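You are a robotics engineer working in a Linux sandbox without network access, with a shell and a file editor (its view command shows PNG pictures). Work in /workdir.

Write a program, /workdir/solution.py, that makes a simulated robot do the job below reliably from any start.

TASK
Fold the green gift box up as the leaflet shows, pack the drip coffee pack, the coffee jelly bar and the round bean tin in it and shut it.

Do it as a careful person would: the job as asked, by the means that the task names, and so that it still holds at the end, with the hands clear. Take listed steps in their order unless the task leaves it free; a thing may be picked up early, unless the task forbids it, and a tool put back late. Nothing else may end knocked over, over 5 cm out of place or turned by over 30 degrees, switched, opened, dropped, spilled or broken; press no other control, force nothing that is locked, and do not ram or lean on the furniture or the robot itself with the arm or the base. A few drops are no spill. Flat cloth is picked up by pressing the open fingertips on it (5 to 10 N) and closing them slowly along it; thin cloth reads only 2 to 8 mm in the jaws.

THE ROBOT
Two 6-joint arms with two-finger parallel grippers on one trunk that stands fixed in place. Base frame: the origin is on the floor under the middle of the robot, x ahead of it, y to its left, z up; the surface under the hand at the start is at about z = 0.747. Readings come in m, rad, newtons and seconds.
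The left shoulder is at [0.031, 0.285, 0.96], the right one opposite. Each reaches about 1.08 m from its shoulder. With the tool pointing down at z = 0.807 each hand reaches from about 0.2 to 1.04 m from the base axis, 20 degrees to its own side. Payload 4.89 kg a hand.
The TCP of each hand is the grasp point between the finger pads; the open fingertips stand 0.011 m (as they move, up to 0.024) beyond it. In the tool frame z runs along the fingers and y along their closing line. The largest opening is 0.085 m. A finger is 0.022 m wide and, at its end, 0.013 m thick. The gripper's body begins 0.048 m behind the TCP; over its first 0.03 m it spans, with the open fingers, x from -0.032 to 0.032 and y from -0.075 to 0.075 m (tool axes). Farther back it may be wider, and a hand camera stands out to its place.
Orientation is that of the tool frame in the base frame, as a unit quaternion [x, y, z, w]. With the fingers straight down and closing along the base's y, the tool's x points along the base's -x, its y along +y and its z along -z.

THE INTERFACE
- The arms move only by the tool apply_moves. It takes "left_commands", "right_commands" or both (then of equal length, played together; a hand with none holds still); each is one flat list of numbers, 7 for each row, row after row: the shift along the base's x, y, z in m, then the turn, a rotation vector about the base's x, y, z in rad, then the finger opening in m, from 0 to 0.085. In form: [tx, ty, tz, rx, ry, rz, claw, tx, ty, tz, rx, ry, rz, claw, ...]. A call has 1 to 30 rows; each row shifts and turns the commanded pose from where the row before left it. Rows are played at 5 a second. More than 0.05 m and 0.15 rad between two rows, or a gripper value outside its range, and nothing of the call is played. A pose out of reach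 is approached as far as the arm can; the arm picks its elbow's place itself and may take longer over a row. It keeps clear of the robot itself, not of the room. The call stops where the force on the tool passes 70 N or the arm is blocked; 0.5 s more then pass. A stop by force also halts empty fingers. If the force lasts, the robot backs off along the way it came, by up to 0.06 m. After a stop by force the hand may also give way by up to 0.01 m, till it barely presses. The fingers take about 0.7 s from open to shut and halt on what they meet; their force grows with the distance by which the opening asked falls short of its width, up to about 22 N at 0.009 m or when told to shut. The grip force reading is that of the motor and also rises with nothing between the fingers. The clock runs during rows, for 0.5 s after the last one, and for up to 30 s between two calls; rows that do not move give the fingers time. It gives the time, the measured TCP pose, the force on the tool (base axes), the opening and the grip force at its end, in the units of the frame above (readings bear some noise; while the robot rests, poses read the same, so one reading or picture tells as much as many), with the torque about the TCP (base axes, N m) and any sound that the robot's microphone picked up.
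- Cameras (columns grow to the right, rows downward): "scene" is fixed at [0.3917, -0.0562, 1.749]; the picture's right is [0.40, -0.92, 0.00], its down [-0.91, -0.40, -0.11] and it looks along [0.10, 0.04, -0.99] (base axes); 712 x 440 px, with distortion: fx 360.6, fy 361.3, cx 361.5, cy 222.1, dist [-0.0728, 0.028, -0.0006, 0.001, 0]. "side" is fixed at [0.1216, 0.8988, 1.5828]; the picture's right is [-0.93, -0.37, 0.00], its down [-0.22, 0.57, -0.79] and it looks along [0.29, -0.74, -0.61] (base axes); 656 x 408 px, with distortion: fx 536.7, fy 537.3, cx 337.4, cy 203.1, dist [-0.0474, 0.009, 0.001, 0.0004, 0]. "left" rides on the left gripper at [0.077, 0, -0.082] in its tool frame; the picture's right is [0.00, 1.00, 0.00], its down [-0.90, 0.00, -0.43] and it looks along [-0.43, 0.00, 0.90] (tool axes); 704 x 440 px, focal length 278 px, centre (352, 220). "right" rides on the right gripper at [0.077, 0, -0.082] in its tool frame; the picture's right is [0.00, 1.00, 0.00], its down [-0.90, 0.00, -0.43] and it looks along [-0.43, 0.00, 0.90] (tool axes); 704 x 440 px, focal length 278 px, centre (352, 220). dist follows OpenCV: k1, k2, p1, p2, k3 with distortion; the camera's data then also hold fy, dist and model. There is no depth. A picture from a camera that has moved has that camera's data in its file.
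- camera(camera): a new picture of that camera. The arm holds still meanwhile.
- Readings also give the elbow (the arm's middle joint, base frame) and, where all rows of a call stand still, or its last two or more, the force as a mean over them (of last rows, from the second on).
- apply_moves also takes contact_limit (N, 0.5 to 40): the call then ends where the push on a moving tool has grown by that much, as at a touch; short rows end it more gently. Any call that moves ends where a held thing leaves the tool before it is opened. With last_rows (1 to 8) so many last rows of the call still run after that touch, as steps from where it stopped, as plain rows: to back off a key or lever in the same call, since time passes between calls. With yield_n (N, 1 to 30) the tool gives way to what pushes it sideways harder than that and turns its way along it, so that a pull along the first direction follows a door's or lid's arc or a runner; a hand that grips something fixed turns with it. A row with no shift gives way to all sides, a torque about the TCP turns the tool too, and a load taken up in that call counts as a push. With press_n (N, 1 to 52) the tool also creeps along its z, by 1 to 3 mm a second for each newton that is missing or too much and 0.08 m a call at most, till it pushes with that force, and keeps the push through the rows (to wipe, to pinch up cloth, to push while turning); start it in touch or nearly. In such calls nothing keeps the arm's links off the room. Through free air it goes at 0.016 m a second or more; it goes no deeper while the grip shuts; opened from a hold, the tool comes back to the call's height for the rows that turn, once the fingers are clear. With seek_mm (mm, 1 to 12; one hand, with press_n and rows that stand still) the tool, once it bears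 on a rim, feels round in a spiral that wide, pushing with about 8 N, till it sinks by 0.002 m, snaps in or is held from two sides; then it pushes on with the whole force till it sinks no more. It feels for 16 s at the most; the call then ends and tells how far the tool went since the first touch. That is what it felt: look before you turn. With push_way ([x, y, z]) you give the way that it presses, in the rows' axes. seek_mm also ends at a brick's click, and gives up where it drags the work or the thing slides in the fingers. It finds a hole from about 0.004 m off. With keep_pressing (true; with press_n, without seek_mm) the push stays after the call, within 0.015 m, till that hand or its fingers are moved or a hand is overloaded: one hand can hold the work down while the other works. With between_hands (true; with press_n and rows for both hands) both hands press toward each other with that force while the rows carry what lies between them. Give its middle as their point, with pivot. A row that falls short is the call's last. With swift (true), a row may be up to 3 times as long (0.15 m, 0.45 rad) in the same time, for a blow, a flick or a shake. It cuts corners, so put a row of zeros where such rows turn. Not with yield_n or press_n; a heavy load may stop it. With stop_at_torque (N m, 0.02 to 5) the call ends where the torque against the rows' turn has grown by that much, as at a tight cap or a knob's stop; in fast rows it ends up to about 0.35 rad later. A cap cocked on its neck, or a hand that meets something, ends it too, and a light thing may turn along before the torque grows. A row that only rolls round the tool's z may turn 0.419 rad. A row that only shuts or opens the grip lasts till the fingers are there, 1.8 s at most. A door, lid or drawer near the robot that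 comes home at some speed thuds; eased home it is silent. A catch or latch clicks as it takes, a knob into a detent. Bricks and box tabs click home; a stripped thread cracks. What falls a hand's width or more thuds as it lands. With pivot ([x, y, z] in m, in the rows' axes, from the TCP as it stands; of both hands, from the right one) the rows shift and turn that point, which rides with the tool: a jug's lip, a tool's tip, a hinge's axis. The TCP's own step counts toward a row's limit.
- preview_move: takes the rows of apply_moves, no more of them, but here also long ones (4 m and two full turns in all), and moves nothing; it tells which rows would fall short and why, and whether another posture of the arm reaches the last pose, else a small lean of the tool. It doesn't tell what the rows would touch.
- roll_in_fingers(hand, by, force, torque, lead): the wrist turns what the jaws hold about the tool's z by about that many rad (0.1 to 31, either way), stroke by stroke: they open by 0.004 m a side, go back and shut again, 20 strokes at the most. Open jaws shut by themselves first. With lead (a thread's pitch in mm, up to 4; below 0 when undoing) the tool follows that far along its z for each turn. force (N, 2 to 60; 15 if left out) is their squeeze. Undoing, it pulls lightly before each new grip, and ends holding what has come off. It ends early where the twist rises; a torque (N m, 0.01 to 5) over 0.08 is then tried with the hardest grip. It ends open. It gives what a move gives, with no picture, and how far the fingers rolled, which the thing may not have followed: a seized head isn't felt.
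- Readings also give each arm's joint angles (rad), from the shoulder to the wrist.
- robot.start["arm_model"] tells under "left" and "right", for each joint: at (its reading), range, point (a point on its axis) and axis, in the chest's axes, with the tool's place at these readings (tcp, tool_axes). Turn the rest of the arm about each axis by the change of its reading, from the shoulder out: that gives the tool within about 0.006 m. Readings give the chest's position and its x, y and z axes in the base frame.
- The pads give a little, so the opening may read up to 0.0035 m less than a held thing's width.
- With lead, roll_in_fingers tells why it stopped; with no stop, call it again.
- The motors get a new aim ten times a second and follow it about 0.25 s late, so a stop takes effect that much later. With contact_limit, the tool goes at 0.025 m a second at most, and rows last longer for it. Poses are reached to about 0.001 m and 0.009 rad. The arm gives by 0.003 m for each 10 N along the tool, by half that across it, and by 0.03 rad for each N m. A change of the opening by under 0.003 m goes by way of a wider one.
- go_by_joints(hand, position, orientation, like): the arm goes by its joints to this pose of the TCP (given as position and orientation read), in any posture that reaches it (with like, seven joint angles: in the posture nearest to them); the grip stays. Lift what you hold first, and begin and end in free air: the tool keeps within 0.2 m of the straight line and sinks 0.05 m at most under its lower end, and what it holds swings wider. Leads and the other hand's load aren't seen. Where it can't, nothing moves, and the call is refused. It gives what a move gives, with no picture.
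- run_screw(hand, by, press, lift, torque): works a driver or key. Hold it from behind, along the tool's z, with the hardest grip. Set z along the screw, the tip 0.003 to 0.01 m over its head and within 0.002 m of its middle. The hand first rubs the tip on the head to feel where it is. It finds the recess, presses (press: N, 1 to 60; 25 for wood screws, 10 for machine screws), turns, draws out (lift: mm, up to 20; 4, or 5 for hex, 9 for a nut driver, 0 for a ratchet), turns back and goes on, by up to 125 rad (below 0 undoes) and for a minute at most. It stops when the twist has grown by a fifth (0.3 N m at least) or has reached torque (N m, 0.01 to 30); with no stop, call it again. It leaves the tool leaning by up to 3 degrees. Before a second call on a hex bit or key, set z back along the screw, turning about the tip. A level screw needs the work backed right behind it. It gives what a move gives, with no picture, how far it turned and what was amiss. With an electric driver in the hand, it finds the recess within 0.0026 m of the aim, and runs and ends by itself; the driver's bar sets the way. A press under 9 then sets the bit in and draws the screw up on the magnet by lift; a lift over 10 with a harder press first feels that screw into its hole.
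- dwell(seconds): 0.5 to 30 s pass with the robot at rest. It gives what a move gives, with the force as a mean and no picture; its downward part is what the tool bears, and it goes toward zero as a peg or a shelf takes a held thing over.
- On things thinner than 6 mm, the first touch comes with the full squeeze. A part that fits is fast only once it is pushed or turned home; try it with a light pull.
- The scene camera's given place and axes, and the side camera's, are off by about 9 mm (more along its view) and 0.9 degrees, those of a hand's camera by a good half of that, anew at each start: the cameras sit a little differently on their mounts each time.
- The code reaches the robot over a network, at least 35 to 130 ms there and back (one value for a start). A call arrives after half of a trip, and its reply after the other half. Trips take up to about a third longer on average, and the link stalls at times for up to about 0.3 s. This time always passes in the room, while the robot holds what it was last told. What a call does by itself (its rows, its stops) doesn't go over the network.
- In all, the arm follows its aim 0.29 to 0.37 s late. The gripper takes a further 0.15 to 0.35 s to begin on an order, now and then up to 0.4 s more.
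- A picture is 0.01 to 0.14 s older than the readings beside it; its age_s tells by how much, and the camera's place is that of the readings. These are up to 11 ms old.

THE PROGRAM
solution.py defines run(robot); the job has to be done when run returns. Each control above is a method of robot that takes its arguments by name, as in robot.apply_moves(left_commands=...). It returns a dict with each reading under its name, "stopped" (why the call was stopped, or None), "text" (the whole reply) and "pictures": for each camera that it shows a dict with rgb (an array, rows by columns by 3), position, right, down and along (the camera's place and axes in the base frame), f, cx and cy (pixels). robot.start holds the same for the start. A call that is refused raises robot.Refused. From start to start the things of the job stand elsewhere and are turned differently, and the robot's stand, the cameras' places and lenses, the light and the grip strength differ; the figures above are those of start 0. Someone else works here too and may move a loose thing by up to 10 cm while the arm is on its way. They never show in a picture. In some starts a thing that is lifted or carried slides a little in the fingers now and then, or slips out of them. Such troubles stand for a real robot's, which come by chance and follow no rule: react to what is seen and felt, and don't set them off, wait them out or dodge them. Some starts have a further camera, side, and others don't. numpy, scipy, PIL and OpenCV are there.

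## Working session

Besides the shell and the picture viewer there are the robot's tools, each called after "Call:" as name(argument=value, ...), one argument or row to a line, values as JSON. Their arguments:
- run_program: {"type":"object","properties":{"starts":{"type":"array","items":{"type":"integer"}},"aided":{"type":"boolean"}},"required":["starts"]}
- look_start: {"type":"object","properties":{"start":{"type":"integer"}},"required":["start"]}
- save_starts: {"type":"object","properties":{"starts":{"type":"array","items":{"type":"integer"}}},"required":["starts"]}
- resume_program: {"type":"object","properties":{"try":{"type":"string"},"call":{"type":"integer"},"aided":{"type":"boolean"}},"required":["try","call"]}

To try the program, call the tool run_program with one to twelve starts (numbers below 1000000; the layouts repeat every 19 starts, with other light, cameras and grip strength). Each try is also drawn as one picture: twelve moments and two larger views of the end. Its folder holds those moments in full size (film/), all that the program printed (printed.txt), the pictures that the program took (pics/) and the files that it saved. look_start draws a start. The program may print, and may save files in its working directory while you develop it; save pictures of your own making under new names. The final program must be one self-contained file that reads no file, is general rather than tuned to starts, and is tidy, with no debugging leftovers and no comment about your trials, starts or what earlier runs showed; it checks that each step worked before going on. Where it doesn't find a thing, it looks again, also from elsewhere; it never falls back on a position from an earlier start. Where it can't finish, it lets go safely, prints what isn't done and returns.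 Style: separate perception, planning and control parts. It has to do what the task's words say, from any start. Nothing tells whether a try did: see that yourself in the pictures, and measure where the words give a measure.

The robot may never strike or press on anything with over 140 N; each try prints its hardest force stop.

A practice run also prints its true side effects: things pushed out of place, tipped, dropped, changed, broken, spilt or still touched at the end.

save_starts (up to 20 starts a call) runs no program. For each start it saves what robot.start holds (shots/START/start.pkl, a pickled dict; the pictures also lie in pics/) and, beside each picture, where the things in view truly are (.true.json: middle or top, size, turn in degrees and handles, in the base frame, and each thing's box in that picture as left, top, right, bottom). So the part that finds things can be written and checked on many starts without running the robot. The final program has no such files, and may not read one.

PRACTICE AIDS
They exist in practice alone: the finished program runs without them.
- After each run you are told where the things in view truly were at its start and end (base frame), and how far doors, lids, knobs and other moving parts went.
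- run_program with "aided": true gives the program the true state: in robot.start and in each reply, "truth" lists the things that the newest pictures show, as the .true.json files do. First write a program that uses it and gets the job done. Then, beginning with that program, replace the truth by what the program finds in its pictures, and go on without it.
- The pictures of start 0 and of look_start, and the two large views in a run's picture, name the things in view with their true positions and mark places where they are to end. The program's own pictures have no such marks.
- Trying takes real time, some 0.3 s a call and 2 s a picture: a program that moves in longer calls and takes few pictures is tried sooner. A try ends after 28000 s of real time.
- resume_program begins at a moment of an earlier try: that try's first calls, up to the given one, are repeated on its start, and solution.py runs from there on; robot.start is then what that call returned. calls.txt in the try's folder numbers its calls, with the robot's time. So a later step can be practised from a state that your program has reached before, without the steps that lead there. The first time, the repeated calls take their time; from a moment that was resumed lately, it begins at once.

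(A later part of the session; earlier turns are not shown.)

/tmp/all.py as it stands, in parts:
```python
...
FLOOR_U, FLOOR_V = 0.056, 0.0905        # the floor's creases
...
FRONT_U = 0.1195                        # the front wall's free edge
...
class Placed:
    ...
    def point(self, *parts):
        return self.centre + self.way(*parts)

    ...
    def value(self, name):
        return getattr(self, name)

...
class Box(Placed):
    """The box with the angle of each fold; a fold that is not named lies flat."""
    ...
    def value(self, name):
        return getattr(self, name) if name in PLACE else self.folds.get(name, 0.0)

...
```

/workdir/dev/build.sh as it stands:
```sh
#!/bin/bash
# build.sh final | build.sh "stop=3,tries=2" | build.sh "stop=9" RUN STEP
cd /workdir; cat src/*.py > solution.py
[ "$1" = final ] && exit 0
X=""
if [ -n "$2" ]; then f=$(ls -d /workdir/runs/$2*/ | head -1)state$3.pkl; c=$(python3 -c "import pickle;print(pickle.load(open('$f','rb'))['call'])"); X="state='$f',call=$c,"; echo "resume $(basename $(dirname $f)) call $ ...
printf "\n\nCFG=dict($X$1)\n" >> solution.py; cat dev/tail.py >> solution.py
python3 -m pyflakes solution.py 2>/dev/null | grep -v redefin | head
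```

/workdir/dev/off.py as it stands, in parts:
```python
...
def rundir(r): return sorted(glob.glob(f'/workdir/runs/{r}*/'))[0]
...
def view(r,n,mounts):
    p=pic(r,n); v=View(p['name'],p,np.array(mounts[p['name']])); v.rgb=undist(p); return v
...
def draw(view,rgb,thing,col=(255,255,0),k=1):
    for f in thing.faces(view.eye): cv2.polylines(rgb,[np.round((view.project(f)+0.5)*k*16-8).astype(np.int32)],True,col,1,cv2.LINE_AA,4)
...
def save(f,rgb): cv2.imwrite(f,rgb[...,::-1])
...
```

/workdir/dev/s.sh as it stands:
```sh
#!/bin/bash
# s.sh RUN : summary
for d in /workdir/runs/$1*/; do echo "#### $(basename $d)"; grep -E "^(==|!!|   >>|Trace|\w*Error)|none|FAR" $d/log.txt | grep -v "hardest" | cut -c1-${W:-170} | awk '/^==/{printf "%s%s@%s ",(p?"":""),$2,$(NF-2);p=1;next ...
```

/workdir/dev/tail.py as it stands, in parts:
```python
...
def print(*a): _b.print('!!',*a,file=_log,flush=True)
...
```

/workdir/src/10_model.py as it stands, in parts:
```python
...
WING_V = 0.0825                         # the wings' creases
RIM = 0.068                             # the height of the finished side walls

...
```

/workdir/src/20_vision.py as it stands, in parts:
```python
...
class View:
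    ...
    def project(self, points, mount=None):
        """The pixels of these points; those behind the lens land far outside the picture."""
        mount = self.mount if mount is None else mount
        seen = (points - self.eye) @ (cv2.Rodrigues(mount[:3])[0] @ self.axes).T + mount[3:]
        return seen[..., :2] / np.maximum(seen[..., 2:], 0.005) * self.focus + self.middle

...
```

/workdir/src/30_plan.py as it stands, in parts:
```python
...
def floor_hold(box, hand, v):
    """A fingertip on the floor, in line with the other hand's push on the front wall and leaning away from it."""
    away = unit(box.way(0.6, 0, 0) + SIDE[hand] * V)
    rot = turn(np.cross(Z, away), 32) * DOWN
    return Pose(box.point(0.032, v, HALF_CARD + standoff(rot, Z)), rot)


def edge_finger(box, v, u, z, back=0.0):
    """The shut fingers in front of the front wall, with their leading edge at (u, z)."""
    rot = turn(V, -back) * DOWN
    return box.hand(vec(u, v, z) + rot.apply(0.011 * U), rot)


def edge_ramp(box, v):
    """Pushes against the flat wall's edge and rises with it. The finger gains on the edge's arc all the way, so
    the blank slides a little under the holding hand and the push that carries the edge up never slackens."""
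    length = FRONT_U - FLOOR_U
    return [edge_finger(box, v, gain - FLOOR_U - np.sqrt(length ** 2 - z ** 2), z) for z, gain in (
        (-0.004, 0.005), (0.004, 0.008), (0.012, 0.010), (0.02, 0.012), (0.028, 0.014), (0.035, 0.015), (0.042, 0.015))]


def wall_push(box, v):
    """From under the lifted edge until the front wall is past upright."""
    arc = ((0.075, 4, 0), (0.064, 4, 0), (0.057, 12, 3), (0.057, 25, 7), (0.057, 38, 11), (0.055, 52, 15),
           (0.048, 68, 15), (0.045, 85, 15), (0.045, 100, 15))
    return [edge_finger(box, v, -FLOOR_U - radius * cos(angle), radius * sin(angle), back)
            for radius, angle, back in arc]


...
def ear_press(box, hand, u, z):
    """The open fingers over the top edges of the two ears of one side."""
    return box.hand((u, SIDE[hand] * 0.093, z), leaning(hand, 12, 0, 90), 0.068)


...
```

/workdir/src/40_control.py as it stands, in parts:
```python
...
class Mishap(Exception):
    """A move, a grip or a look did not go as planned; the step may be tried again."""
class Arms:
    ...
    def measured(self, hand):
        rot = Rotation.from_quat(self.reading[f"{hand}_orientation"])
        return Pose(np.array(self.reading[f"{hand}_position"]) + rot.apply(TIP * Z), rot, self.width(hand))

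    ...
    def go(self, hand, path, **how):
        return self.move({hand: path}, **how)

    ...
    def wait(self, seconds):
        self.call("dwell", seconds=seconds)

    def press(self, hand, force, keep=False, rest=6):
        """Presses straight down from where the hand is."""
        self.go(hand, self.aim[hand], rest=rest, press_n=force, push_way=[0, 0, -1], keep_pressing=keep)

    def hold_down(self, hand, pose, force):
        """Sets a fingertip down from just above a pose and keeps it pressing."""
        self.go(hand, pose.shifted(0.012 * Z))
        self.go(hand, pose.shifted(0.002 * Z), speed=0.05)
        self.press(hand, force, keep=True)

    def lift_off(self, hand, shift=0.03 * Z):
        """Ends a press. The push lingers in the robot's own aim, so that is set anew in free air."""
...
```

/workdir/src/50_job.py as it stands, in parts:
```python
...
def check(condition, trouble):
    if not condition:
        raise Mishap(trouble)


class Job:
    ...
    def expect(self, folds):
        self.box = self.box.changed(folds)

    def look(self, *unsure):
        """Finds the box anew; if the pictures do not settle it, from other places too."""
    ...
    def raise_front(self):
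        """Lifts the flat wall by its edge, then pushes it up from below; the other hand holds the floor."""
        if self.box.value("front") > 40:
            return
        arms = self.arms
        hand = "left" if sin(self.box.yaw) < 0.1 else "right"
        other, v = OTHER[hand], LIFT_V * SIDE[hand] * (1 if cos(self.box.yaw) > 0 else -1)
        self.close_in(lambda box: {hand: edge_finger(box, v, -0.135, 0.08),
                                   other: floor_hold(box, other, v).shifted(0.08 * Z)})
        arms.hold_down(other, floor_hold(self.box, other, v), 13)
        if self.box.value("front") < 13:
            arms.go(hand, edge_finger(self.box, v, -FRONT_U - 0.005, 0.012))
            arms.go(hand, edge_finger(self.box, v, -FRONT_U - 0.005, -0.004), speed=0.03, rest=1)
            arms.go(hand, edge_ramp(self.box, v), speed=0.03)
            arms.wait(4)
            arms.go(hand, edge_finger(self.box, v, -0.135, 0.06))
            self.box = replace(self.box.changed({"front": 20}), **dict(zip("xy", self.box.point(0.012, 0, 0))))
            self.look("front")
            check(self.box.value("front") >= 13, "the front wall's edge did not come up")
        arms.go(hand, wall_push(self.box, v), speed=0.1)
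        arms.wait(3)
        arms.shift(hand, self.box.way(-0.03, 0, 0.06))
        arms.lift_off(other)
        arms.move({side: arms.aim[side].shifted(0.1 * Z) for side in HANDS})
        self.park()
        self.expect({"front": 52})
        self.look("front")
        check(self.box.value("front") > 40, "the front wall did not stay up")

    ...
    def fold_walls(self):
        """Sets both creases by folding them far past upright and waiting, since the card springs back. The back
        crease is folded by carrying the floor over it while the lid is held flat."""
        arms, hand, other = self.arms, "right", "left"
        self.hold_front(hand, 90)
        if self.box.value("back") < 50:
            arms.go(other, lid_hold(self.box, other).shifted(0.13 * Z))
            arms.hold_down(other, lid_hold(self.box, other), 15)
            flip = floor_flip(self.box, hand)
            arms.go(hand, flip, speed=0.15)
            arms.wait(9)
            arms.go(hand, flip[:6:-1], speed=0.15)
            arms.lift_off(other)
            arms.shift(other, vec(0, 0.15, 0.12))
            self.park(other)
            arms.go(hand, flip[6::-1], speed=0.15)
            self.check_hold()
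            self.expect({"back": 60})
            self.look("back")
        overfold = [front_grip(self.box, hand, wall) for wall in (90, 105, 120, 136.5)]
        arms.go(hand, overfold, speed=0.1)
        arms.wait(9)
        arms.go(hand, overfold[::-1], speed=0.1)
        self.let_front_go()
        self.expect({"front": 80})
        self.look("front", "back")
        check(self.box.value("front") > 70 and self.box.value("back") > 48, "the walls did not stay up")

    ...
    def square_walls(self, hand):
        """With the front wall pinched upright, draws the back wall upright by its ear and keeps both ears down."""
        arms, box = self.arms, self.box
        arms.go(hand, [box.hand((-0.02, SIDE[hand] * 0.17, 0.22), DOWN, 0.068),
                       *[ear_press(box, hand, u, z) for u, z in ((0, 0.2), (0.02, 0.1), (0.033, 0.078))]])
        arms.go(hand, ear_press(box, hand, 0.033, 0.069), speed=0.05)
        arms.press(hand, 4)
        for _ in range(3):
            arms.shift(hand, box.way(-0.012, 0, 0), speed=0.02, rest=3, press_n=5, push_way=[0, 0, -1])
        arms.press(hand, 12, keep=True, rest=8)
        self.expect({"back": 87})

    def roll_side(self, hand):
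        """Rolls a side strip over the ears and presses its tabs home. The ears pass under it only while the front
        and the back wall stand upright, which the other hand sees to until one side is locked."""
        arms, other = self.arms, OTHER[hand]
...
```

Call:
resume_program(
  try="039_start15",
  call=58,
  aided=true,
)

```text
start 15: the program ran to its end; ended at 88 s after 19 calls; force stops 0; side effects: gift is still touched; picture: runs/040_start15/film.png
truly, at the start (base frame, m): green gift box middle [0.583, 0.046, 0.748], turned -78.0 degrees; drip coffee pack middle [0.548, 0.461, 0.758], turned -125.0 degrees; green gift box inside top [0.587, 0.047, 0.749], turned -78.0 degrees; coffee jelly bar middle [0.465, 0.262, 0.757], turned -102.0 degrees; round bean tin middle [0.531, -0.242, 0.758], turned 24.0 degrees; green gift box right front ear middle [0.521, -0.082, 0.748], turned to -0.0 degrees (shut 90.0, open 0.0); green gift box right outer wall middle [0.608, -0.074, 0.748], turned to -0.0 degrees (shut 90.0, open 0.0); green gift box right wall top middle [0.615, -0.108, 0.748], turned to 0.0 degrees (shut 90.0, open 0.0); green gift box right inner wall middle [0.622, -0.141, 0.748], turned to 0.0 degrees (shut 90.0, open 0.0); green gift box front wall middle [0.497, 0.028, 0.748], turned to 0.0 degrees (shut 90.0, open 0.0); green gift box right back ear middle [0.691, -0.047, 0.748], turned to 0.0 degrees (shut 90.0, open 0.0); green gift box back wall middle [0.669, 0.064, 0.748], turned to -0.0 degrees (shut 90.0, open 0.0); green gift box left inner wall middle [0.544, 0.233, 0.748], turned to 0.0 degrees (shut 90.0, open 0.0); green gift box right lid wing middle [0.777, -0.023, 0.748], turned to 0.0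 degrees (shut 90.0, open 0.0); green gift box left front ear middle [0.475, 0.14, 0.748], turned to -0.0 degrees (shut 90.0, open 0.0); green gift box left wall top middle [0.551, 0.2, 0.748], turned to 0.0 degrees (shut 90.0, open 0.0)
truly, at the end (base frame, m): green gift box middle [0.595, 0.048, 0.748], turned -78.0 degrees; drip coffee pack middle [0.548, 0.461, 0.758], turned -125.0 degrees; green gift box inside top [0.599, 0.049, 0.749], turned -78.0 degrees; coffee jelly bar middle [0.689, 0.319, 0.757], turned -180.0 degrees; round bean tin middle [0.529, -0.275, 0.758], turned 24.0 degrees; green gift box back wall middle [0.681, 0.066, 0.748], turned to 0.1 degrees (shut 90.0, open 0.0); green gift box front wall middle [0.51, 0.03, 0.753], turned to 9.2 degrees (shut 90.0, open 0.0); green gift box right front ear middle [0.534, -0.08, 0.753], turned to 0.0 degrees (shut 90.0, open 0.0); green gift box right outer wall middle [0.62, -0.072, 0.748], turned to 0.3 degrees (shut 90.0, open 0.0); green gift box right back ear middle [0.703, -0.045, 0.748], turned to 0.0 degrees (shut 90.0, open 0.0); green gift box right wall top middle [0.627, -0.106, 0.748], turned to 0.0 degrees (shut 90.0, open 0.0); green gift box lid middle [0.766, 0.084, 0.748], turned to -0.1 degrees (shut 90.0, open 0.0); green gift box left back ear middle [0.656, 0.177, 0.748], turned to 0.0 degrees (shut 90.0, open 0.0); green gift box left outer wall middle [0.57, 0.169, 0.748], turned to 0.1 degrees (shut 90.0, open 0.0); green gift box left front ear middle [0.488, 0.141, 0.753], turned to 0.1 degrees (shut 90.0, open 0.0); green gift box right lid wing middle [0.789, -0.02, 0.748], turned to 0.1 degrees (shut 90.0, open 0.0)
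truly, parts that move: green gift box right front ear turns from 90 (shut) to 0 (open) degrees: -0 at the start, -0 to -0 on the way, 0 at the end; green gift box right outer wall turns from 90 (shut) to 0 (open) degrees: -0 at the start, -0 to 0.3 on the way, 0.3 at the end; green gift box right wall top turns from 90 (shut) to 0 (open) degrees: 0 at the start, 0 to 0 on the way, 0 at the end; green gift box right inner wall turns from 90 (shut) to 0 (open) degrees: 0 at the start, 0 to 0 on the way, -0 at the end; green gift box front wall turns from 90 (shut) to 0 (open) degrees: 0 at the start, 0 to 29.3 on the way, 9.2 at the end; green gift box right back ear turns from 90 (shut) to 0 (open) degrees: 0 at the start, 0 to 0.1 on the way, 0 at the end; green gift box back wall turns from 90 (shut) to 0 (open) degrees: -0 at the start, -0 to 0.2 on the way, 0.1 at the end; green gift box left inner wall turns from 90 (shut) to 0 (open) degrees: 0 at the start, 0 to 0 on the way, 0 at the end
```

```bash
cd /workdir && grep -E "^##|CRASH|Error" runs/040_start15/log.txt | cut -c1-260
```

```text
##  down a=-0.0 ba=0.0 lead=(-123.0,-33.8,-0.3) delta=0.32 F=[-5 -1  8] H=[-3  0 12] at [ 31.8 -33.5   6.3] slid -0.6 yaw 11.7 rv [ 0.   0.1 -0.2]
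##  edge a=-0.0 ba=0.0 lead=(-120.1,-33.8,-0.1) delta=0.09 F=[-11  -1  11] H=[ 0  3 12] at [ 29.9 -33.3   6.1] slid 3.5 yaw 11.7 rv [ 0.   0.5 -0. ]
##  up a=0.1 ba=0.1 lead=(-119.5,-33.9,0.1) delta=-0.00 F=[-6  0  0] H=[ 2  1 14] at [ 28.8 -33.1   6.1] slid 5.4 yaw 11.7 rv [ 0.   0.5 -0. ]
##  up a=3.5 ba=0.0 lead=(-119.3,-33.7,3.6) delta=0.23 F=[-9 -1  0] H=[ 4  0 13] at [ 28.9 -33.1   6.1] slid 5.4 yaw 11.7 rv [-0.1  0.8 -0. ]
##  up a=6.7 ba=0.1 lead=(-119.1,-33.4,7.5) delta=-0.06 F=[-7 -1 -1] H=[ 2  1 12] at [ 27.3 -32.4   6.1] slid 7.4 yaw 11.5 rv [-0.   0.7 -0. ]
##  up a=10.5 ba=0.0 lead=(-118.5,-33.2,11.6) delta=-0.08 F=[-10  -1   1] H=[ 5  1 12] at [ 27.2 -32.7   6.1] slid 7.4 yaw 11.8 rv [-0.   0.8 -0. ]
##  up a=13.3 ba=0.2 lead=(-118.2,-33.1,15.1) delta=-0.54 F=[-9  0  1] H=[ 4  1 10] at [ 25.1 -33.5   6.2] slid 9.6 yaw 12.1 rv [-0.1  0.8 -0. ]
##  up a=17.5 ba=0.1 lead=(-116.7,-33.4,19.6) delta=-0.55 F=[-10  -2   2] H=[ 4  0 12] at [ 25.6 -33.3   6.2] slid 9.6 yaw 11.7 rv [-0.1  0.8 -0. ]
##  up a=21.2 ba=0.1 lead=(-114.5,-33.0,24.3) delta=-1.31 F=[-9 -1  1] H=[ 5  1 12] at [ 24.6 -33.1   6.2] slid 10.5 yaw 11.7 rv [-0.   0.7 -0. ]
##  up a=25.7 ba=0.1 lead=(-113.3,-32.7,28.6) delta=-1.11 F=[-12   0   3] H=[ 5  0 12] at [ 23.7 -32.9   6.2] slid 11.5 yaw 11.7 rv [-0.1  0.8 -0. ]
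##  up a=29.3 ba=0.1 lead=(-111.3,-32.6,32.4) delta=-1.37 F=[-12  -1   4] H=[ 5  0 11] at [ 23.7 -32.9   6.2] slid 11.5 yaw 11.7 rv [-0.1  0.8 -0. ]
##  up a=9.2 ba=0.1 lead=(-103.7,-32.5,35.7) delta=-25.50 F=[0 0 0] H=[ 4  0 14] at [ 23.7 -32.9   6.2] slid 11.5 yaw 11.7 rv [ 0.   0.2 -0. ]
##  up a=9.2 ba=0.1 lead=(-101.4,-32.6,39.3) delta=-29.10 F=[ 0 -1  0] H=[ 3  1 13] at [ 23.7 -32.9   6.2] slid 11.5 yaw 11.7 rv [ 0.   0.2 -0.2]
##  up a=9.2 ba=0.1 lead=(-98.3,-32.7,43.0) delta=-32.83 F=[0 0 1] H=[ 4  0 12] at [ 23.5 -33.    6.2] slid 11.5 yaw 12.1 rv [ 0.   0.1 -0.2]
```

```bash
cd /workdir && python3 - <<'E'
p='src/30_plan.py'; s=open(p).read()
s=s.replace("def edge_ramp(box, v):","def edge_ramp(box, v, top):")
s=s.replace('''    return [edge_finger(box, v, gain - FLOOR_U - np.sqrt(length ** 2 - z ** 2), z) for z, gain in (
        (-0.004, 0.005), (0.004, 0.008), (0.012, 0.010), (0.02, 0.012), (0.028, 0.014), (0.035, 0.015), (0.042, 0.015))]
''','''    gains = {-0.004: 0.005, 0.004: 0.008, 0.010: 0.0095, 0.016: 0.011, 0.025: 0.013, 0.034: 0.014, 0.042: 0.014}
    return [edge_finger(box, v, gain - FLOOR_U - np.sqrt(length ** 2 - z ** 2), z)
            for z, gain in gains.items() if z <= top]
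''')
open(p,'w').write(s)
p='src/50_job.py'; s=open(p).read()
a=s.index('        if self.box.value("front") < 13:'); b=s.index("        arms.go(hand, wall_push(")
s=s[:a]+'''        # A first small lift leaves the edge a little above the table, where the finger's face can carry it.
        for top in (0.016, 0.042) * 2:
            if self.box.value("front") < 13:
                arms.go(hand, edge_finger(self.box, v, -FRONT_U - 0.005, 0.012))
                arms.go(hand, edge_finger(self.box, v, -FRONT_U - 0.005, -0.004), speed=0.03, rest=1)
                arms.go(hand, edge_ramp(self.box, v, top), speed=0.03)
                arms.wait(4)
                arms.go(hand, edge_finger(self.box, v, -0.135, 0.06))
                self.expect({"front": 500 * top, **dict(zip("xy", self.box.point(0.01, 0, 0)))})
                self.look("front")
        check(self.box.value("front") >= 13, "the front wall's edge did not come up")
'''+s[b:]
open(p,'w').write(s)
E
dev/build.sh "tries=1" 039_start15 2
```

```text
resume 039_start15 call 58
```

Call:
resume_program(
  try="039_start15",
  call=58,
  aided=true,
)

```text
start 15: the program ran to its end; ended at 421 s after 223 calls; force stops 0; side effects: none; picture: runs/041_start15/film.png
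truly, at the start (base frame, m): green gift box middle [0.583, 0.046, 0.748], turned -78.0 degrees; drip coffee pack middle [0.548, 0.461, 0.758], turned -125.0 degrees; green gift box inside top [0.587, 0.047, 0.749], turned -78.0 degrees; coffee jelly bar middle [0.465, 0.262, 0.757], turned -102.0 degrees; round bean tin middle [0.531, -0.242, 0.758], turned 24.0 degrees; green gift box right front ear middle [0.521, -0.082, 0.748], turned to -0.0 degrees (shut 90.0, open 0.0); green gift box right outer wall middle [0.608, -0.074, 0.748], turned to -0.0 degrees (shut 90.0, open 0.0); green gift box right wall top middle [0.615, -0.108, 0.748], turned to 0.0 degrees (shut 90.0, open 0.0); green gift box right inner wall middle [0.622, -0.141, 0.748], turned to 0.0 degrees (shut 90.0, open 0.0); green gift box front wall middle [0.497, 0.028, 0.748], turned to 0.0 degrees (shut 90.0, open 0.0); green gift box right back ear middle [0.691, -0.047, 0.748], turned to 0.0 degrees (shut 90.0, open 0.0); green gift box back wall middle [0.669, 0.064, 0.748], turned to -0.0 degrees (shut 90.0, open 0.0); green gift box left inner wall middle [0.544, 0.233, 0.748], turned to 0.0 degrees (shut 90.0, open 0.0); green gift box right lid wing middle [0.777, -0.023, 0.748], turned to 0.0 degrees (shut 90.0, open 0.0); green gift box left front ear middle [0.475, 0.14, 0.748], turned to -0.0 degrees (shut 90.0, open 0.0); green gift box left wall top middle [0.551, 0.2, 0.748], turned to 0.0 degrees (shut 90.0, open 0.0)
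truly, at the end (base frame, m): green gift box middle [0.548, 0.069, 0.748], turned -90.0 degrees; drip coffee pack middle [0.548, 0.461, 0.758], turned -125.0 degrees; green gift box inside top [0.552, 0.069, 0.749], turned -90.0 degrees; coffee jelly bar middle [0.689, 0.319, 0.757], turned -180.0 degrees; round bean tin middle [0.529, -0.275, 0.758], turned 24.0 degrees; green gift box left inner wall middle [0.548, 0.224, 0.824], turned to 3.5 degrees (shut 90.0, open 0.0); green gift box right inner wall middle [0.548, -0.092, 0.82], turned to 2.7 degrees (shut 90.0, open 0.0); green gift box left lid wing middle [0.636, 0.175, 0.863], turned to 0.3 degrees (shut 90.0, open 0.0); green gift box right lid wing middle [0.637, -0.038, 0.863], turned to -1.4 degrees (shut 90.0, open 0.0); green gift box left wall top middle [0.548, 0.205, 0.796], turned to 8.6 degrees (shut 90.0, open 0.0); green gift box right wall top middle [0.548, -0.071, 0.793], turned to 7.9 degrees (shut 90.0, open 0.0); green gift box tuck flap middle [0.66, 0.069, 0.943], turned to 0.2 degrees (shut 90.0, open 0.0); green gift box left outer wall middle [0.548, 0.182, 0.771], turned to 45.7 degrees (shut 90.0, open 0.0); green gift box right outer wall middle [0.548, -0.046, 0.77], turned to 42.1 degrees (shut 90.0, open 0.0); green gift box left back ear middle [0.588, 0.161, 0.784], turned to 80.8 degrees (shut 90.0, open 0.0); green gift box right front ear middle [0.511, -0.025, 0.782], turned to 77.7 degrees (shut 90.0, open 0.0)
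truly, parts that move: green gift box right front ear turns from 90 (shut) to 0 (open) degrees: -0 at the start, -0 to 132.4 on the way, 77.7 at the end; green gift box right outer wall turns from 90 (shut) to 0 (open) degrees: -0 at the start, -0 to 90 on the way, 42.1 at the end; green gift box right wall top turns from 90 (shut) to 0 (open) degrees: 0 at the start, 0 to 7.9 on the way, 7.9 at the end; green gift box right inner wall turns from 90 (shut) to 0 (open) degrees: 0 at the start, 0 to 4.2 on the way, 2.7 at the end; green gift box front wall turns from 90 (shut) to 0 (open) degrees: 0 at the start, -26.8 to 136.5 on the way, 80.6 at the end; green gift box right back ear turns from 90 (shut) to 0 (open) degrees: 0 at the start, 0 to 140.8 on the way, 82.2 at the end; green gift box back wall turns from 90 (shut) to 0 (open) degrees: -0 at the start, -0.1 to 89.5 on the way, 75 at the end; green gift box left inner wall turns from 90 (shut) to 0 (open) degrees: 0 at the start, 0 to 3.8 on the way, 3.5 at the end
FAILED roll the left wall over
```

```bash
cd /workdir && dev/s.sh 041; grep LOOK runs/041_start15/log.txt | cut -c1-200
```

```text
#### 041_start15
2@58 3@107 4@127 5@162 6@186 7@214 8@229 9@254 
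!! Trying again: the back wall did not come upright.
!! FAILED roll the left wall over it failed at every try

LOOK 62 look:1050<close_in:1061 ag0.82 d0.3 e(0.7,0.5,0.3) 
LOOK 73 look:1050<raise_front:1220 ag0.95 d0.4 e(-0.6,0.1,-0.3) fr=-0/0
LOOK 81 look:1050<raise_front:1220 ag0.95 d0.4 e(-0.4,0.7,-0.2) fr=3/3
LOOK 89 look:1050<raise_front:1220 ag0.92 d0.4 e(-0.0,0.6,-0.3) fr=3/4
LOOK 97 look:1050<raise_front:1220 ag0.96 d0.5 e(-0.9,0.6,0.2) fr=26/25
LOOK 107 look:1050<raise_front:1229 ag0.95 d0.3 e(0.3,0.4,0.1) fr=56/56
LOOK 112 look:1050<close_in:1061 ag0.97 d0.4 e(-0.1,1.0,-0.0) 
LOOK 118 look:1050<hold_front:1097 ag0.86 d0.4 e(1.9,-1.3,0.1) 
LOOK 127 look:1050<place_blank:1243 ag0.95 d0.3 e(-0.3,-0.2,-0.0) fr=56/56
LOOK 131 look:1050<close_in:1061 ag0.93 d0.3 e(-0.3,0.3,-0.1) 
LOOK 137 look:1050<hold_front:1097 ag0.97 d0.3 e(1.2,0.5,-0.2) 
LOOK 152 look:1050<fold_walls:1272 ag0.98 d0.6 e(2.5,0.7,0.1) ba=62/62
LOOK 162 look:1050<fold_walls:1279 ag0.97 d0.3 e(0.2,-0.1,-0.1) fr=82/81 ba=57/58
LOOK 166 look:1050<close_in:1061 ag0.91 d0.3 e(-0.4,-0.5,-0.1) 
LOOK 172 look:1050<hold_front:1097 ag1.03 d0.4 e(-0.3,-0.8,-0.1) 
LOOK 186 look:1050<fold_ears:1301 ag0.96 d0.4 e(-0.7,-0.5,0.2) rfe=81/78 rbe=84/82 ba=61/63
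LOOK 194 look:1050<close_in:1061 ag0.96 d0.2 e(-2.4,0.9,0.0) 
LOOK 200 look:1050<hold_front:1097 ag0.96 d0.4 e(-0.8,1.3,0.1) 
LOOK 214 look:1050<fold_ears:1301 ag0.94 d0.4 e(-0.3,0.8,-0.0) lbe=83/81 lfe=81/80 ba=63/65
LOOK 218 look:1050<hold_front:1097 ag0.97 d0.4 e(-0.0,-0.2,-0.3) tu=-6/0
LOOK 229 look:1050<raise_side:1323 ag0.93 d0.5 e(0.2,-0.9,-0.0) lb=-0/9 lo=56/50 li=6/-0 tu=-7/0
LOOK 237 look:1050<close_in:1061 ag0.93 d0.3 e(-1.2,-0.8,0.0) lb=0/9 lo=56/49 li=6/-0 tu=-7/0
LOOK 243 look:1050<hold_front:1097 ag0.96 d0.4 e(-1.3,-1.3,0.0) lb=-1/9 lo=55/48 tu=-7/0
LOOK 254 look:1050<raise_side:1323 ag0.93 d0.4 e(-0.9,-0.1,-0.4) lb=-1/9 rb=-2/8 lo=55/48 ro=53/46 tu=-7/0
LOOK 258 look:1050<hold_front:1097 ag0.91 d0.4 e(-0.2,-0.3,-0.2) lb=-1/9 rb=-0/8 lo=54/46 tu=-6/0
LOOK 272 look:1050<roll_side:1347 ag0.75 d0.5 e(0.8,1.5,0.3) lb=1/9 rb=-1/8 ro=49/42 ba=79/85 rw=-2/-8 li=2/-8
LOOK 280 look:1050 ag0.90 d0.3 e(-0.6,-1.0,-0.2) li=4/4 lb=3/9 rb=-1/8 lo=49/46 rbe=89/82
```

```bash
cd /workdir && sed -n '/^== 2/,/^== 3/p' runs/041_start15/log.txt | cut -c1-110 | sed -n 6,31p; sed -n '/^== 9/,$p' runs/041_start15/log.txt | cut -c1-150 | head -22; python3 - <<'E'
exec(open('/workdir/dev/off.py').read())
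r='041_start15'
open('/workdir/dev/lk.py','w').write('''exec(open('/workdir/dev/off.py').read())
r,call=sys.argv[1],int(sys.argv[2])
L=[l for l in map(json.loads,open(rundir(r)+'looks.jsonl')) if l['call']==call][-1]
ims=[]
for n,name,m in L['pics'][:3]:
    v=view(r,n,{name:m}); im=v.rgb
    if len(sys.argv)>3 and L['true']: draw(v,im,Box(**L['true']),(255,0,255))
    if len(sys.argv)<5: draw(v,im,Box(**L['got']))
    if name=='scene':
        c=v.project(Box(**L['got']).centre).astype(int); im=cv2.resize(np.pad(im,((200,200),(200,200),(0,0)))[c[1]+200-110:c[1]+200+110,c[0]+200-110:c[0]+200+110],(440,440),interpolation=cv2.INTER_CUBIC)
    ims.append(cv2.resize(im,(im.shape[1]*440//im.shape[0],440)))
save('/workdir/dev/m.png',np.hstack(ims))
''')
E
python3 dev/lk.py 041 272
```

```text
  65 75s raise_front:1210 L[-5,1,13]w0.0 
  66 76s raise_front:1214 R[-1,0,-1]w0.3 
  67 77s raise_front:1215 R[-1,-3,7]w0.3 
  68 79s raise_front:1216 R[-9,-1,0]w0.3 x=592 y=48 fr=14
  69 84s raise_front:1217  
  70 85s raise_front:1218 R[0,0,1]w0.3 fr=0
LOOK 73 look:1050<raise_front:1220 ag0.95 d0.4 e(-0.6,0.1,-0.3) fr=-0/0
  74 87s raise_front:1214 R[1,0,-1]w0.3 
  75 88s raise_front:1215 R[-1,-2,7]w0.3 
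  76 92s raise_front:1216 R[0,0,0]w0.3 x=602 fr=3
  77 96s raise_front:1217  
  78 98s raise_front:1218 R[0,0,0]w0.3 
LOOK 81 look:1050<raise_front:1220 ag0.95 d0.4 e(-0.4,0.7,-0.2) fr=3/3
  82 100s raise_front:1214 R[0,0,0]w0.3 
  83 101s raise_front:1215 R[-2,-3,7]w0.3 
  84 103s raise_front:1216 R[-11,-2,2]w0.3 x=609 y=50 fr=18
  85 108s raise_front:1217  
  86 109s raise_front:1218 R[0,0,1]w0.3 fr=4
LOOK 89 look:1050<raise_front:1220 ag0.92 d0.4 e(-0.0,0.6,-0.3) fr=3/4
  90 111s raise_front:1214 R[0,1,0]w0.3 
  91 112s raise_front:1215 R[-1,-1,8]w0.3 
  92 116s raise_front:1216 R[-4,0,1]w0.3 x=617 fr=50
  93 120s raise_front:1217  
  94 121s raise_front:1218 R[-1,0,0]w0.3 fr=25
LOOK 97 look:1050<raise_front:1220 ag0.96 d0.5 e(-0.9,0.6,0.2) fr=26/25
  98 125s raise_front:1222 R[-2,0,0]w0.3 fr=101
== 9 roll the left wall over call 254 real 438s
  255 386s hold_front:1094<roll_side:1343 L[0,0,0]w1.5 lo=46 ro=44 rfe=85 lfe=86 fr=88
LOOK 258 look:1050<hold_front:1097 ag0.91 d0.4 e(-0.2,-0.3,-0.2) lb=-1/9 rb=-0/8 lo=54/46 tu=-6/0
  259 391s square_walls:1329<roll_side:1345 R[-1,0,0]w68.4 
  260 392s square_walls:1331<roll_side:1345 R[1,0,0]w68.4 
  261 394s square_walls:1332<roll_side:1345 R[0,0,2]w69.0 ba=63
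  262 396s square_walls:1334<roll_side:1345 R[1,2,7]w69.3 rw=-6
  263 398s square_walls:1334<roll_side:1345 R[1,0,4]w68.8 rbe=85 rw=-10
  264 400s square_walls:1334<roll_side:1345 R[1,0,4]w68.8 rbe=90 rw=-8
  265 402s square_walls:1335<roll_side:1345 R[0,-2,11]w69.3 ro=42
  266 404s let_front_go:1105<roll_side:1346 L[0,0,0]w40.0 
  267 405s let_front_go:1106<roll_side:1346 L[0,0,0]w40.0 
  268 406s let_front_go:1107<roll_side:1346 L[0,0,0]w40.0 li=-8 ba=85
  269 410s park:1034<let_front_go:1108 L[0,0,0]w85.5 
LOOK 272 look:1050<roll_side:1347 ag0.75 d0.5 e(0.8,1.5,0.3) lb=1/9 rb=-1/8 ro=49/42 ba=79/85 rw=-2/-8 li=2/-8
!! Trying again: the back wall did not come upright.
  273 412s withdraw:1076 R[0,-1,4]w85.0 y=69 li=-2 rfe=82 rbe=86 fr=81 ba=79 rw=-2
  274 413s withdraw:1077 R[0,0,0]w84.2 rfe=78 rbe=82 ba=75
  275 414s withdraw:1077 R[0,-1,0]w84.2 
  276 416s withdraw:1078 R[0,-1,0]w84.2 
  277 419s park:1034<withdraw:1081 L[0,1,0]w85.5 R[-1,0,0]w84.2 
LOOK 280 look:1050 ag0.90 d0.3 e(-0.6,-1.0,-0.2) li=4/4 lb=3/9 rb=-1/8 lo=49/46 rbe=89/82
```

View /workdir/dev/m.png

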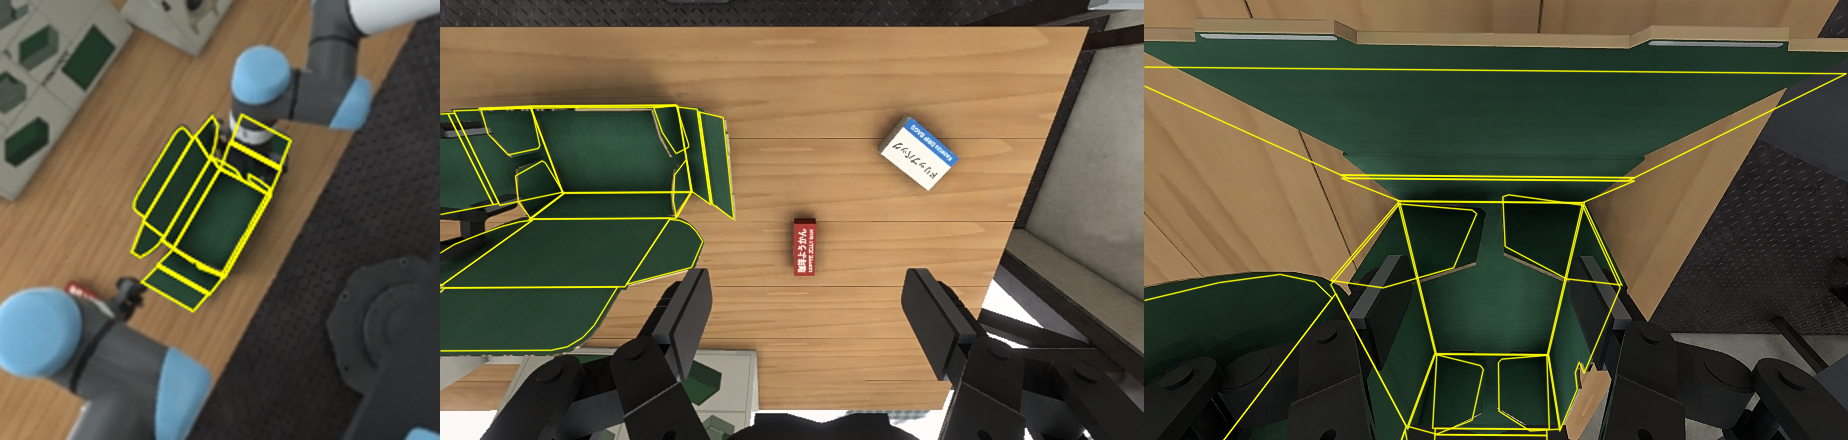

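```bash
cd /workdir && python3 - <<'E'
p='src/30_plan.py'; s=open(p).read()
s=s.replace("{-0.004: 0.005, 0.004: 0.008, 0.010: 0.0095, 0.016: 0.011, 0.025: 0.013, 0.034: 0.014, 0.042: 0.014}","{-0.004: 0.0045, 0.004: 0.007, 0.012: 0.008, 0.02: 0.009, 0.031: 0.0105, 0.042: 0.011}")
open(p,'w').write(s)
p='src/50_job.py'; s=open(p).read()
a=s.index('        arms.hold_down(other, floor_hold('); b=s.index("        arms.go(hand, wall_push(")
s=s[:a]+'''        for _ in range(5):
            arms.hold_down(other, floor_hold(self.box, other, v), 13)
            if self.box.value("front") >= 13:
                break
            # A first small lift leaves the edge a little above the table, where the finger's face can carry it.
            top, rests_at = (0.02, 3) if self.box.value("front") < 2 else (0.042, 22)
            arms.go(hand, edge_finger(self.box, v, -FRONT_U - 0.005, 0.012))
            arms.go(hand, edge_finger(self.box, v, -FRONT_U - 0.005, -0.004), speed=0.03, rest=1)
            arms.go(hand, edge_ramp(self.box, v, top), speed=0.03)
            arms.wait(4)
            arms.go(hand, edge_finger(self.box, v, -0.135, 0.06))
            arms.lift_off(other, 0.015 * Z)
            self.expect({"front": rests_at, **dict(zip("xy", self.box.point(0.007, 0, 0)))})
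            self.look("front")
        else:
            raise Mishap("the front wall's edge did not come up")
'''+s[b:]
s=s.replace('''        arms.press(hand, 12, keep=True, rest=8)
        self.expect({"back": 87})
''','''        arms.press(hand, 12, keep=True, rest=8)
        pressed_to = arms.measured(hand).tip[2] - ear_press(box, hand, 0, EAR_TOP).tip[2]
        print(pressed_to)
        check(abs(pressed_to) < 0.005, f"the {hand} ears are not held down")
        self.expect({"back": 86})
''')
s=s.replace('''            self.look("back")
            check(self.box.value("back") > 80, "the back wall did not come upright")
''','')
open(p,'w').write(s)
p='src/10_model.py'; s=open(p).read()
s=s.replace("RIM = 0.068                             # the height of the finished side walls","EAR_TOP, RIM = 0.064, 0.068             # the heights of the ears and of the finished side walls")
open(p,'w').write(s)
E
dev/build.sh "tries=1" 041_start15 9
```

```text
resume 041_start15 call 254
```

Call:
resume_program(
  try="041_start15",
  call=254,
  aided=true,
)

```text
start 15: the program ran to its end; ended at 676 s after 209 calls; force stops 0; side effects: none; picture: runs/042_start15/film.png
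truly, at the start (base frame, m): green gift box middle [0.583, 0.046, 0.748], turned -78.0 degrees; drip coffee pack middle [0.548, 0.461, 0.758], turned -125.0 degrees; green gift box inside top [0.587, 0.047, 0.749], turned -78.0 degrees; coffee jelly bar middle [0.465, 0.262, 0.757], turned -102.0 degrees; round bean tin middle [0.531, -0.242, 0.758], turned 24.0 degrees; green gift box right front ear middle [0.521, -0.082, 0.748], turned to -0.0 degrees (shut 90.0, open 0.0); green gift box right outer wall middle [0.608, -0.074, 0.748], turned to -0.0 degrees (shut 90.0, open 0.0); green gift box right wall top middle [0.615, -0.108, 0.748], turned to 0.0 degrees (shut 90.0, open 0.0); green gift box right inner wall middle [0.622, -0.141, 0.748], turned to 0.0 degrees (shut 90.0, open 0.0); green gift box front wall middle [0.497, 0.028, 0.748], turned to 0.0 degrees (shut 90.0, open 0.0); green gift box right back ear middle [0.691, -0.047, 0.748], turned to 0.0 degrees (shut 90.0, open 0.0); green gift box back wall middle [0.669, 0.064, 0.748], turned to -0.0 degrees (shut 90.0, open 0.0); green gift box left inner wall middle [0.544, 0.233, 0.748], turned to 0.0 degrees (shut 90.0, open 0.0); green gift box right lid wing middle [0.777, -0.023, 0.748], turned to 0.0 degrees (shut 90.0, open 0.0); green gift box left front ear middle [0.475, 0.14, 0.748], turned to -0.0 degrees (shut 90.0, open 0.0); green gift box left wall top middle [0.551, 0.2, 0.748], turned to 0.0 degrees (shut 90.0, open 0.0)
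truly, at the end (base frame, m): green gift box middle [0.552, 0.06, 0.748], turned -90.0 degrees; drip coffee pack middle [0.553, 0.109, 0.76], turned 180.0 degrees; green gift box inside top [0.556, 0.06, 0.749], turned -90.0 degrees; coffee jelly bar middle [0.549, 0.004, 0.759], turned 179.0 degrees; round bean tin middle [0.554, 0.05, 0.76], turned 25.0 degrees; green gift box left wall top middle [0.552, 0.148, 0.812], turned to 88.3 degrees (shut 90.0, open 0.0); green gift box right wall top middle [0.552, -0.029, 0.812], turned to 91.3 degrees (shut 90.0, open 0.0); green gift box left lid wing middle [0.558, 0.142, 0.786], turned to 89.1 degrees (shut 90.0, open 0.0); green gift box left outer wall middle [0.552, 0.151, 0.78], turned to 89.6 degrees (shut 90.0, open 0.0); green gift box right lid wing middle [0.558, -0.023, 0.786], turned to 89.1 degrees (shut 90.0, open 0.0); green gift box right outer wall middle [0.552, -0.032, 0.78], turned to 89.6 degrees (shut 90.0, open 0.0); green gift box left inner wall middle [0.552, 0.145, 0.781], turned to 91.0 degrees (shut 90.0, open 0.0); green gift box left back ear middle [0.586, 0.148, 0.78], turned to 89.5 degrees (shut 90.0, open 0.0); green gift box right inner wall middle [0.552, -0.026, 0.78], turned to 88.1 degrees (shut 90.0, open 0.0); green gift box left front ear middle [0.52, 0.148, 0.779], turned to 89.5 degrees (shut 90.0, open 0.0); green gift box right back ear middle [0.585, -0.029, 0.78], turned to 89.5 degrees (shut 90.0, open 0.0)
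truly, parts that move: green gift box right front ear turns from 90 (shut) to 0 (open) degrees: -0 at the start, -0 to 132.7 on the way, 89.5 at the end; green gift box right outer wall turns from 90 (shut) to 0 (open) degrees: -0 at the start, -0 to 90.3 on the way, 89.6 at the end; green gift box right wall top turns from 90 (shut) to 0 (open) degrees: 0 at the start, 0 to 102.7 on the way, 91.3 at the end; green gift box right inner wall turns from 90 (shut) to 0 (open) degrees: 0 at the start, 0 to 92.6 on the way, 88.1 at the end; green gift box front wall turns from 90 (shut) to 0 (open) degrees: 0 at the start, -27.2 to 136.5 on the way, 88.6 at the end; green gift box right back ear turns from 90 (shut) to 0 (open) degrees: 0 at the start, 0 to 141 on the way, 89.5 at the end; green gift box back wall turns from 90 (shut) to 0 (open) degrees: -0 at the start, -0.1 to 89.1 on the way, 85.6 at the end; green gift box left inner wall turns from 90 (shut) to 0 (open) degrees: 0 at the start, 0 to 95.6 on the way, 91 at the end
END
```

```bash
cd /workdir && dev/s.sh 042; grep -E "LOOK|GOOD" runs/042_start15/log.txt | cut -c1-200
```

```text
#### 042_start15
9@254 
!! -0.0022641702538126474
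   >> stopped in row 4 (left hand): the held thing left the tool; the commanded pose is now the measured one
   >> heard: click, click
10@291 
   >> stopped in row 4 (right hand): the held thing left the tool; the commanded pose is now the measured one
   >> heard: click, click
11@324 12@324 13@352 14@385 15@411 end@463 
LOOK 258 look:1050<hold_front:1097 ag0.88 d0.5 e(0.7,-1.3,-0.4) lo=54/47 lb=-1/10 ro=50/44 rb=-1/8 tu=-6/0
LOOK 291 look:1050<roll_side:1380 ag0.87 d0.3 e(0.3,-0.1,-0.6) lo=89/90 lb=94/88 li=91/91 ba=85/86 rb=-0/8
LOOK 295 look:1050<close_in:1061 ag0.91 d0.4 e(0.0,-1.8,-0.4) rb=1/8
LOOK 301 look:1050<hold_front:1097 ag0.90 d0.5 e(0.0,-1.2,-0.4) rfe=81/88 rb=1/8
LOOK 324 look:1050<roll_side:1380 ag0.92 d0.3 e(2.3,-1.0,-0.4) ba=87/86 ro=90/90 ri=93/92 rb=92/88
GOOD 327 coffee (550,461,54) q0.97 e(2.0,0.0,-0)
GOOD 329 coffee (550,461,54) q0.98 e(2.0,-0.5,-0)
GOOD 331 coffee (551,463,55) q0.97 e(3.0,2.0,0)
LOOK 339 look:1050<pack:1397 ag0.97 d0.3 e(2.8,-0.7,-0.8) lb=94/88
LOOK 352 look:1050<pack:1406 ag0.97 d0.3 e(2.6,-1.0,-0.1) lb=94/88
GOOD 355 jelly (687,318,0) q0.87 e(-2.0,-1.0,0)
GOOD 357 jelly (692,318,0) q0.93 e(2.5,-1.0,0)
GOOD 359 jelly (657,294,1) q0.96 e(9.0,4.0,1)
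GOOD 362 jelly (642,283,0) q0.95 e(3.0,-1.0,0)
GOOD 364 jelly (643,284,0) q0.93 e(4.0,-0.5,0)
LOOK 372 look:1050<pack:1397 ag1.05 d0.3 e(2.5,-0.7,-0.7) lb=95/88
LOOK 385 look:1050<pack:1406 ag0.96 d0.3 e(2.1,-0.5,-0.2) lb=95/88
GOOD 388 bean (530,-275,0) q0.62 e(0.5,0.0,0)
GOOD 390 bean (531,-274,0) q0.67 e(1.5,0.5,0)
GOOD 392 bean (529,-274,0) q0.72 e(0.0,1.0,0)
LOOK 400 look:1050<pack:1397 ag0.98 d0.2 e(1.1,-0.4,-0.2) lb=95/88
LOOK 411 look:1050<pack:1406 ag1.00 d0.3 e(2.2,-0.3,-0.2) lb=95/88
LOOK 415 look:1050<close_in:1061 ag0.93 d0.3 e(0.1,-0.4,-0.3) lb=95/88
LOOK 428 look:1050<fold_wings:1445 ag0.85 d0.3 e(3.8,0.3,-0.2) lb=95/88 rfe=83/90 li=30/37
LOOK 438 look:1050<fold_wings:1452 ag0.90 d0.2 e(2.1,-0.7,-0.6) lb=95/88 lw=87/87 rw=86/87
LOOK 449 look:1050<fold_tuck:1469 ag0.94 d0.3 e(0.9,0.0,0.1) lb=95/88
LOOK 463 look:1050<close_lid:1486 ag0.94 d0.3 e(1.7,-1.1,-0.2) lb=95/88 li=96/97 lw=82/89 rw=86/89 tu=88/82
```

View /workdir/runs/042_start15/film.png

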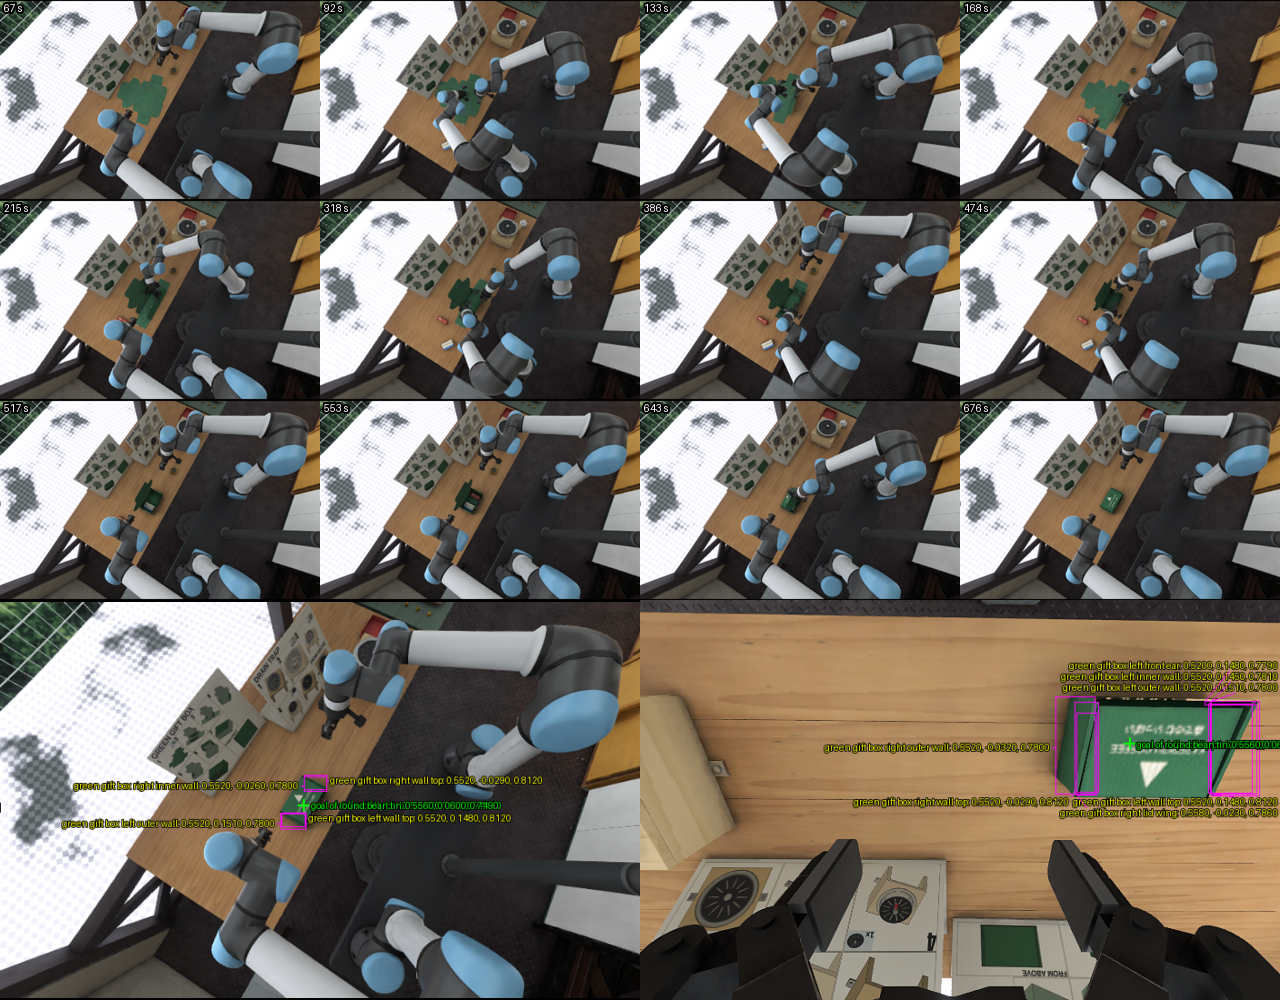

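```bash
cd /workdir; sed -n '/^== 15/,$p' runs/042_start15/log.txt | grep -v LOOK | cut -c1-130
```

```text
== 15 shut the lid call 411 real 227s
  412 582s close_in:1060<fold_wings:1417 L[0,-1,0]w39.9 R[1,0,0]w40.7 
  416 584s fold_wings:1433<shut_lid:1410 L[0,1,0]w39.9 R[-1,-1,0]w40.7 
  417 586s fold_wings:1434<shut_lid:1410 L[0,0,0]w6.0 R[0,1,0]w4.9 
  418 590s fold_wings:1436<shut_lid:1410 L[0,0,0]w2.1 R[0,-1,0]w4.9 x=549 y=57 yaw=5 lw=90 rw=97 cof=(546,106,13,-176,0) jel=(550,
  419 592s fold_wings:1437<shut_lid:1410 L[0,1,0]w2.1 R[1,-1,0]w2.3 
  420 595s fold_wings:1440<shut_lid:1410 L[-2,0,19]w2.1 R[1,0,0]w2.3 x=551 y=60 yaw=3 ri=88 rb=91 lw=92 cof=(550,109,14,-178,1) je
  421 603s fold_wings:1441<shut_lid:1410  rw=95
  422 605s fold_wings:1442<shut_lid:1410 L[2,1,2]w2.1 R[-1,-1,-1]w2.3 x=554 y=58 li=37 lw=90 jel=(554,3,16,-177,2) bea=(556,49,16,
  423 606s fold_wings:1443<shut_lid:1410 L[0,0,0]w29.9 lw=87
  424 607s fold_wings:1443<shut_lid:1410 L[-1,0,0]w29.9 
  425 609s fold_wings:1443<shut_lid:1410 L[-1,0,0]w29.9 cof=(552,108,14,-177,2)
  429 613s fold_wings:1446<shut_lid:1410 L[0,0,0]w0.1 
  430 614s fold_wings:1447<shut_lid:1410 L[1,1,-1]w0.1 lw=94
  431 616s fold_wings:1448<shut_lid:1410 L[0,1,10]w0.1 lw=87
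  432 617s fold_wings:1449<shut_lid:1410 R[2,-6,5]w2.3 li=40 jel=(553,4,15,-179,1)
  433 618s fold_wings:1450<shut_lid:1410 R[0,0,0]w29.9 li=38 rw=87 cof=(552,108,13,-178,0) jel=(552,4,12,-179,0) bea=(556,49,13,27
  434 619s fold_wings:1450<shut_lid:1410 R[0,0,0]w29.9 
  435 621s fold_wings:1450<shut_lid:1410 R[0,0,0]w29.9 
  439 626s fold_tuck:1458<shut_lid:1411 R[0,0,0]w49.9 
  440 629s fold_tuck:1460<shut_lid:1411 R[-2,0,2]w49.9 x=551 yaw=0 tu=129 cof=(552,107,13,-180,0) jel=(548,2,12,179,0) bea=(553,48
  441 637s fold_tuck:1463<shut_lid:1411  
  442 638s fold_tuck:1464<shut_lid:1411 R[0,-1,0]w49.9 tu=95
  443 639s fold_tuck:1465<shut_lid:1411 L[0,0,0]w0.1 
  444 640s fold_tuck:1466<shut_lid:1411 L[0,0,1]w0.1 
  445 641s fold_tuck:1466<shut_lid:1411 L[0,0,1]w0.1 
  446 643s park:1034<fold_tuck:1467 L[0,1,0]w84.9 
  450 649s close_lid:1474<shut_lid:1412 R[1,1,2]w44.0 li=72 lw=89 rw=89 tu=98 cof=(552,109,13,180,0) jel=(548,4,12,179,0) bea=(553
  451 651s close_lid:1476<shut_lid:1412 R[1,0,0]w60.4 
  452 652s close_lid:1477<shut_lid:1412 R[0,0,0]w60.4 
  453 655s close_lid:1478<shut_lid:1412 R[1,0,1]w0.0 
  454 657s close_lid:1479<shut_lid:1412 R[0,0,1]w0.0 li=92 tu=87
  455 659s close_lid:1480<shut_lid:1412 R[-1,-1,7]w0.0 li=97 tu=82
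  456 668s close_lid:1481<shut_lid:1412  y=60
  457 669s close_lid:1482<shut_lid:1412 R[0,-1,0]w0.0 
  458 670s close_lid:1482<shut_lid:1412 R[0,0,0]w0.0 
  459 672s park:1034<close_lid:1483 L[0,0,0]w84.9 R[1,0,-1]w85.1 
  460 675s close_lid:1484<shut_lid:1412  
== end call 463 real 369s
```

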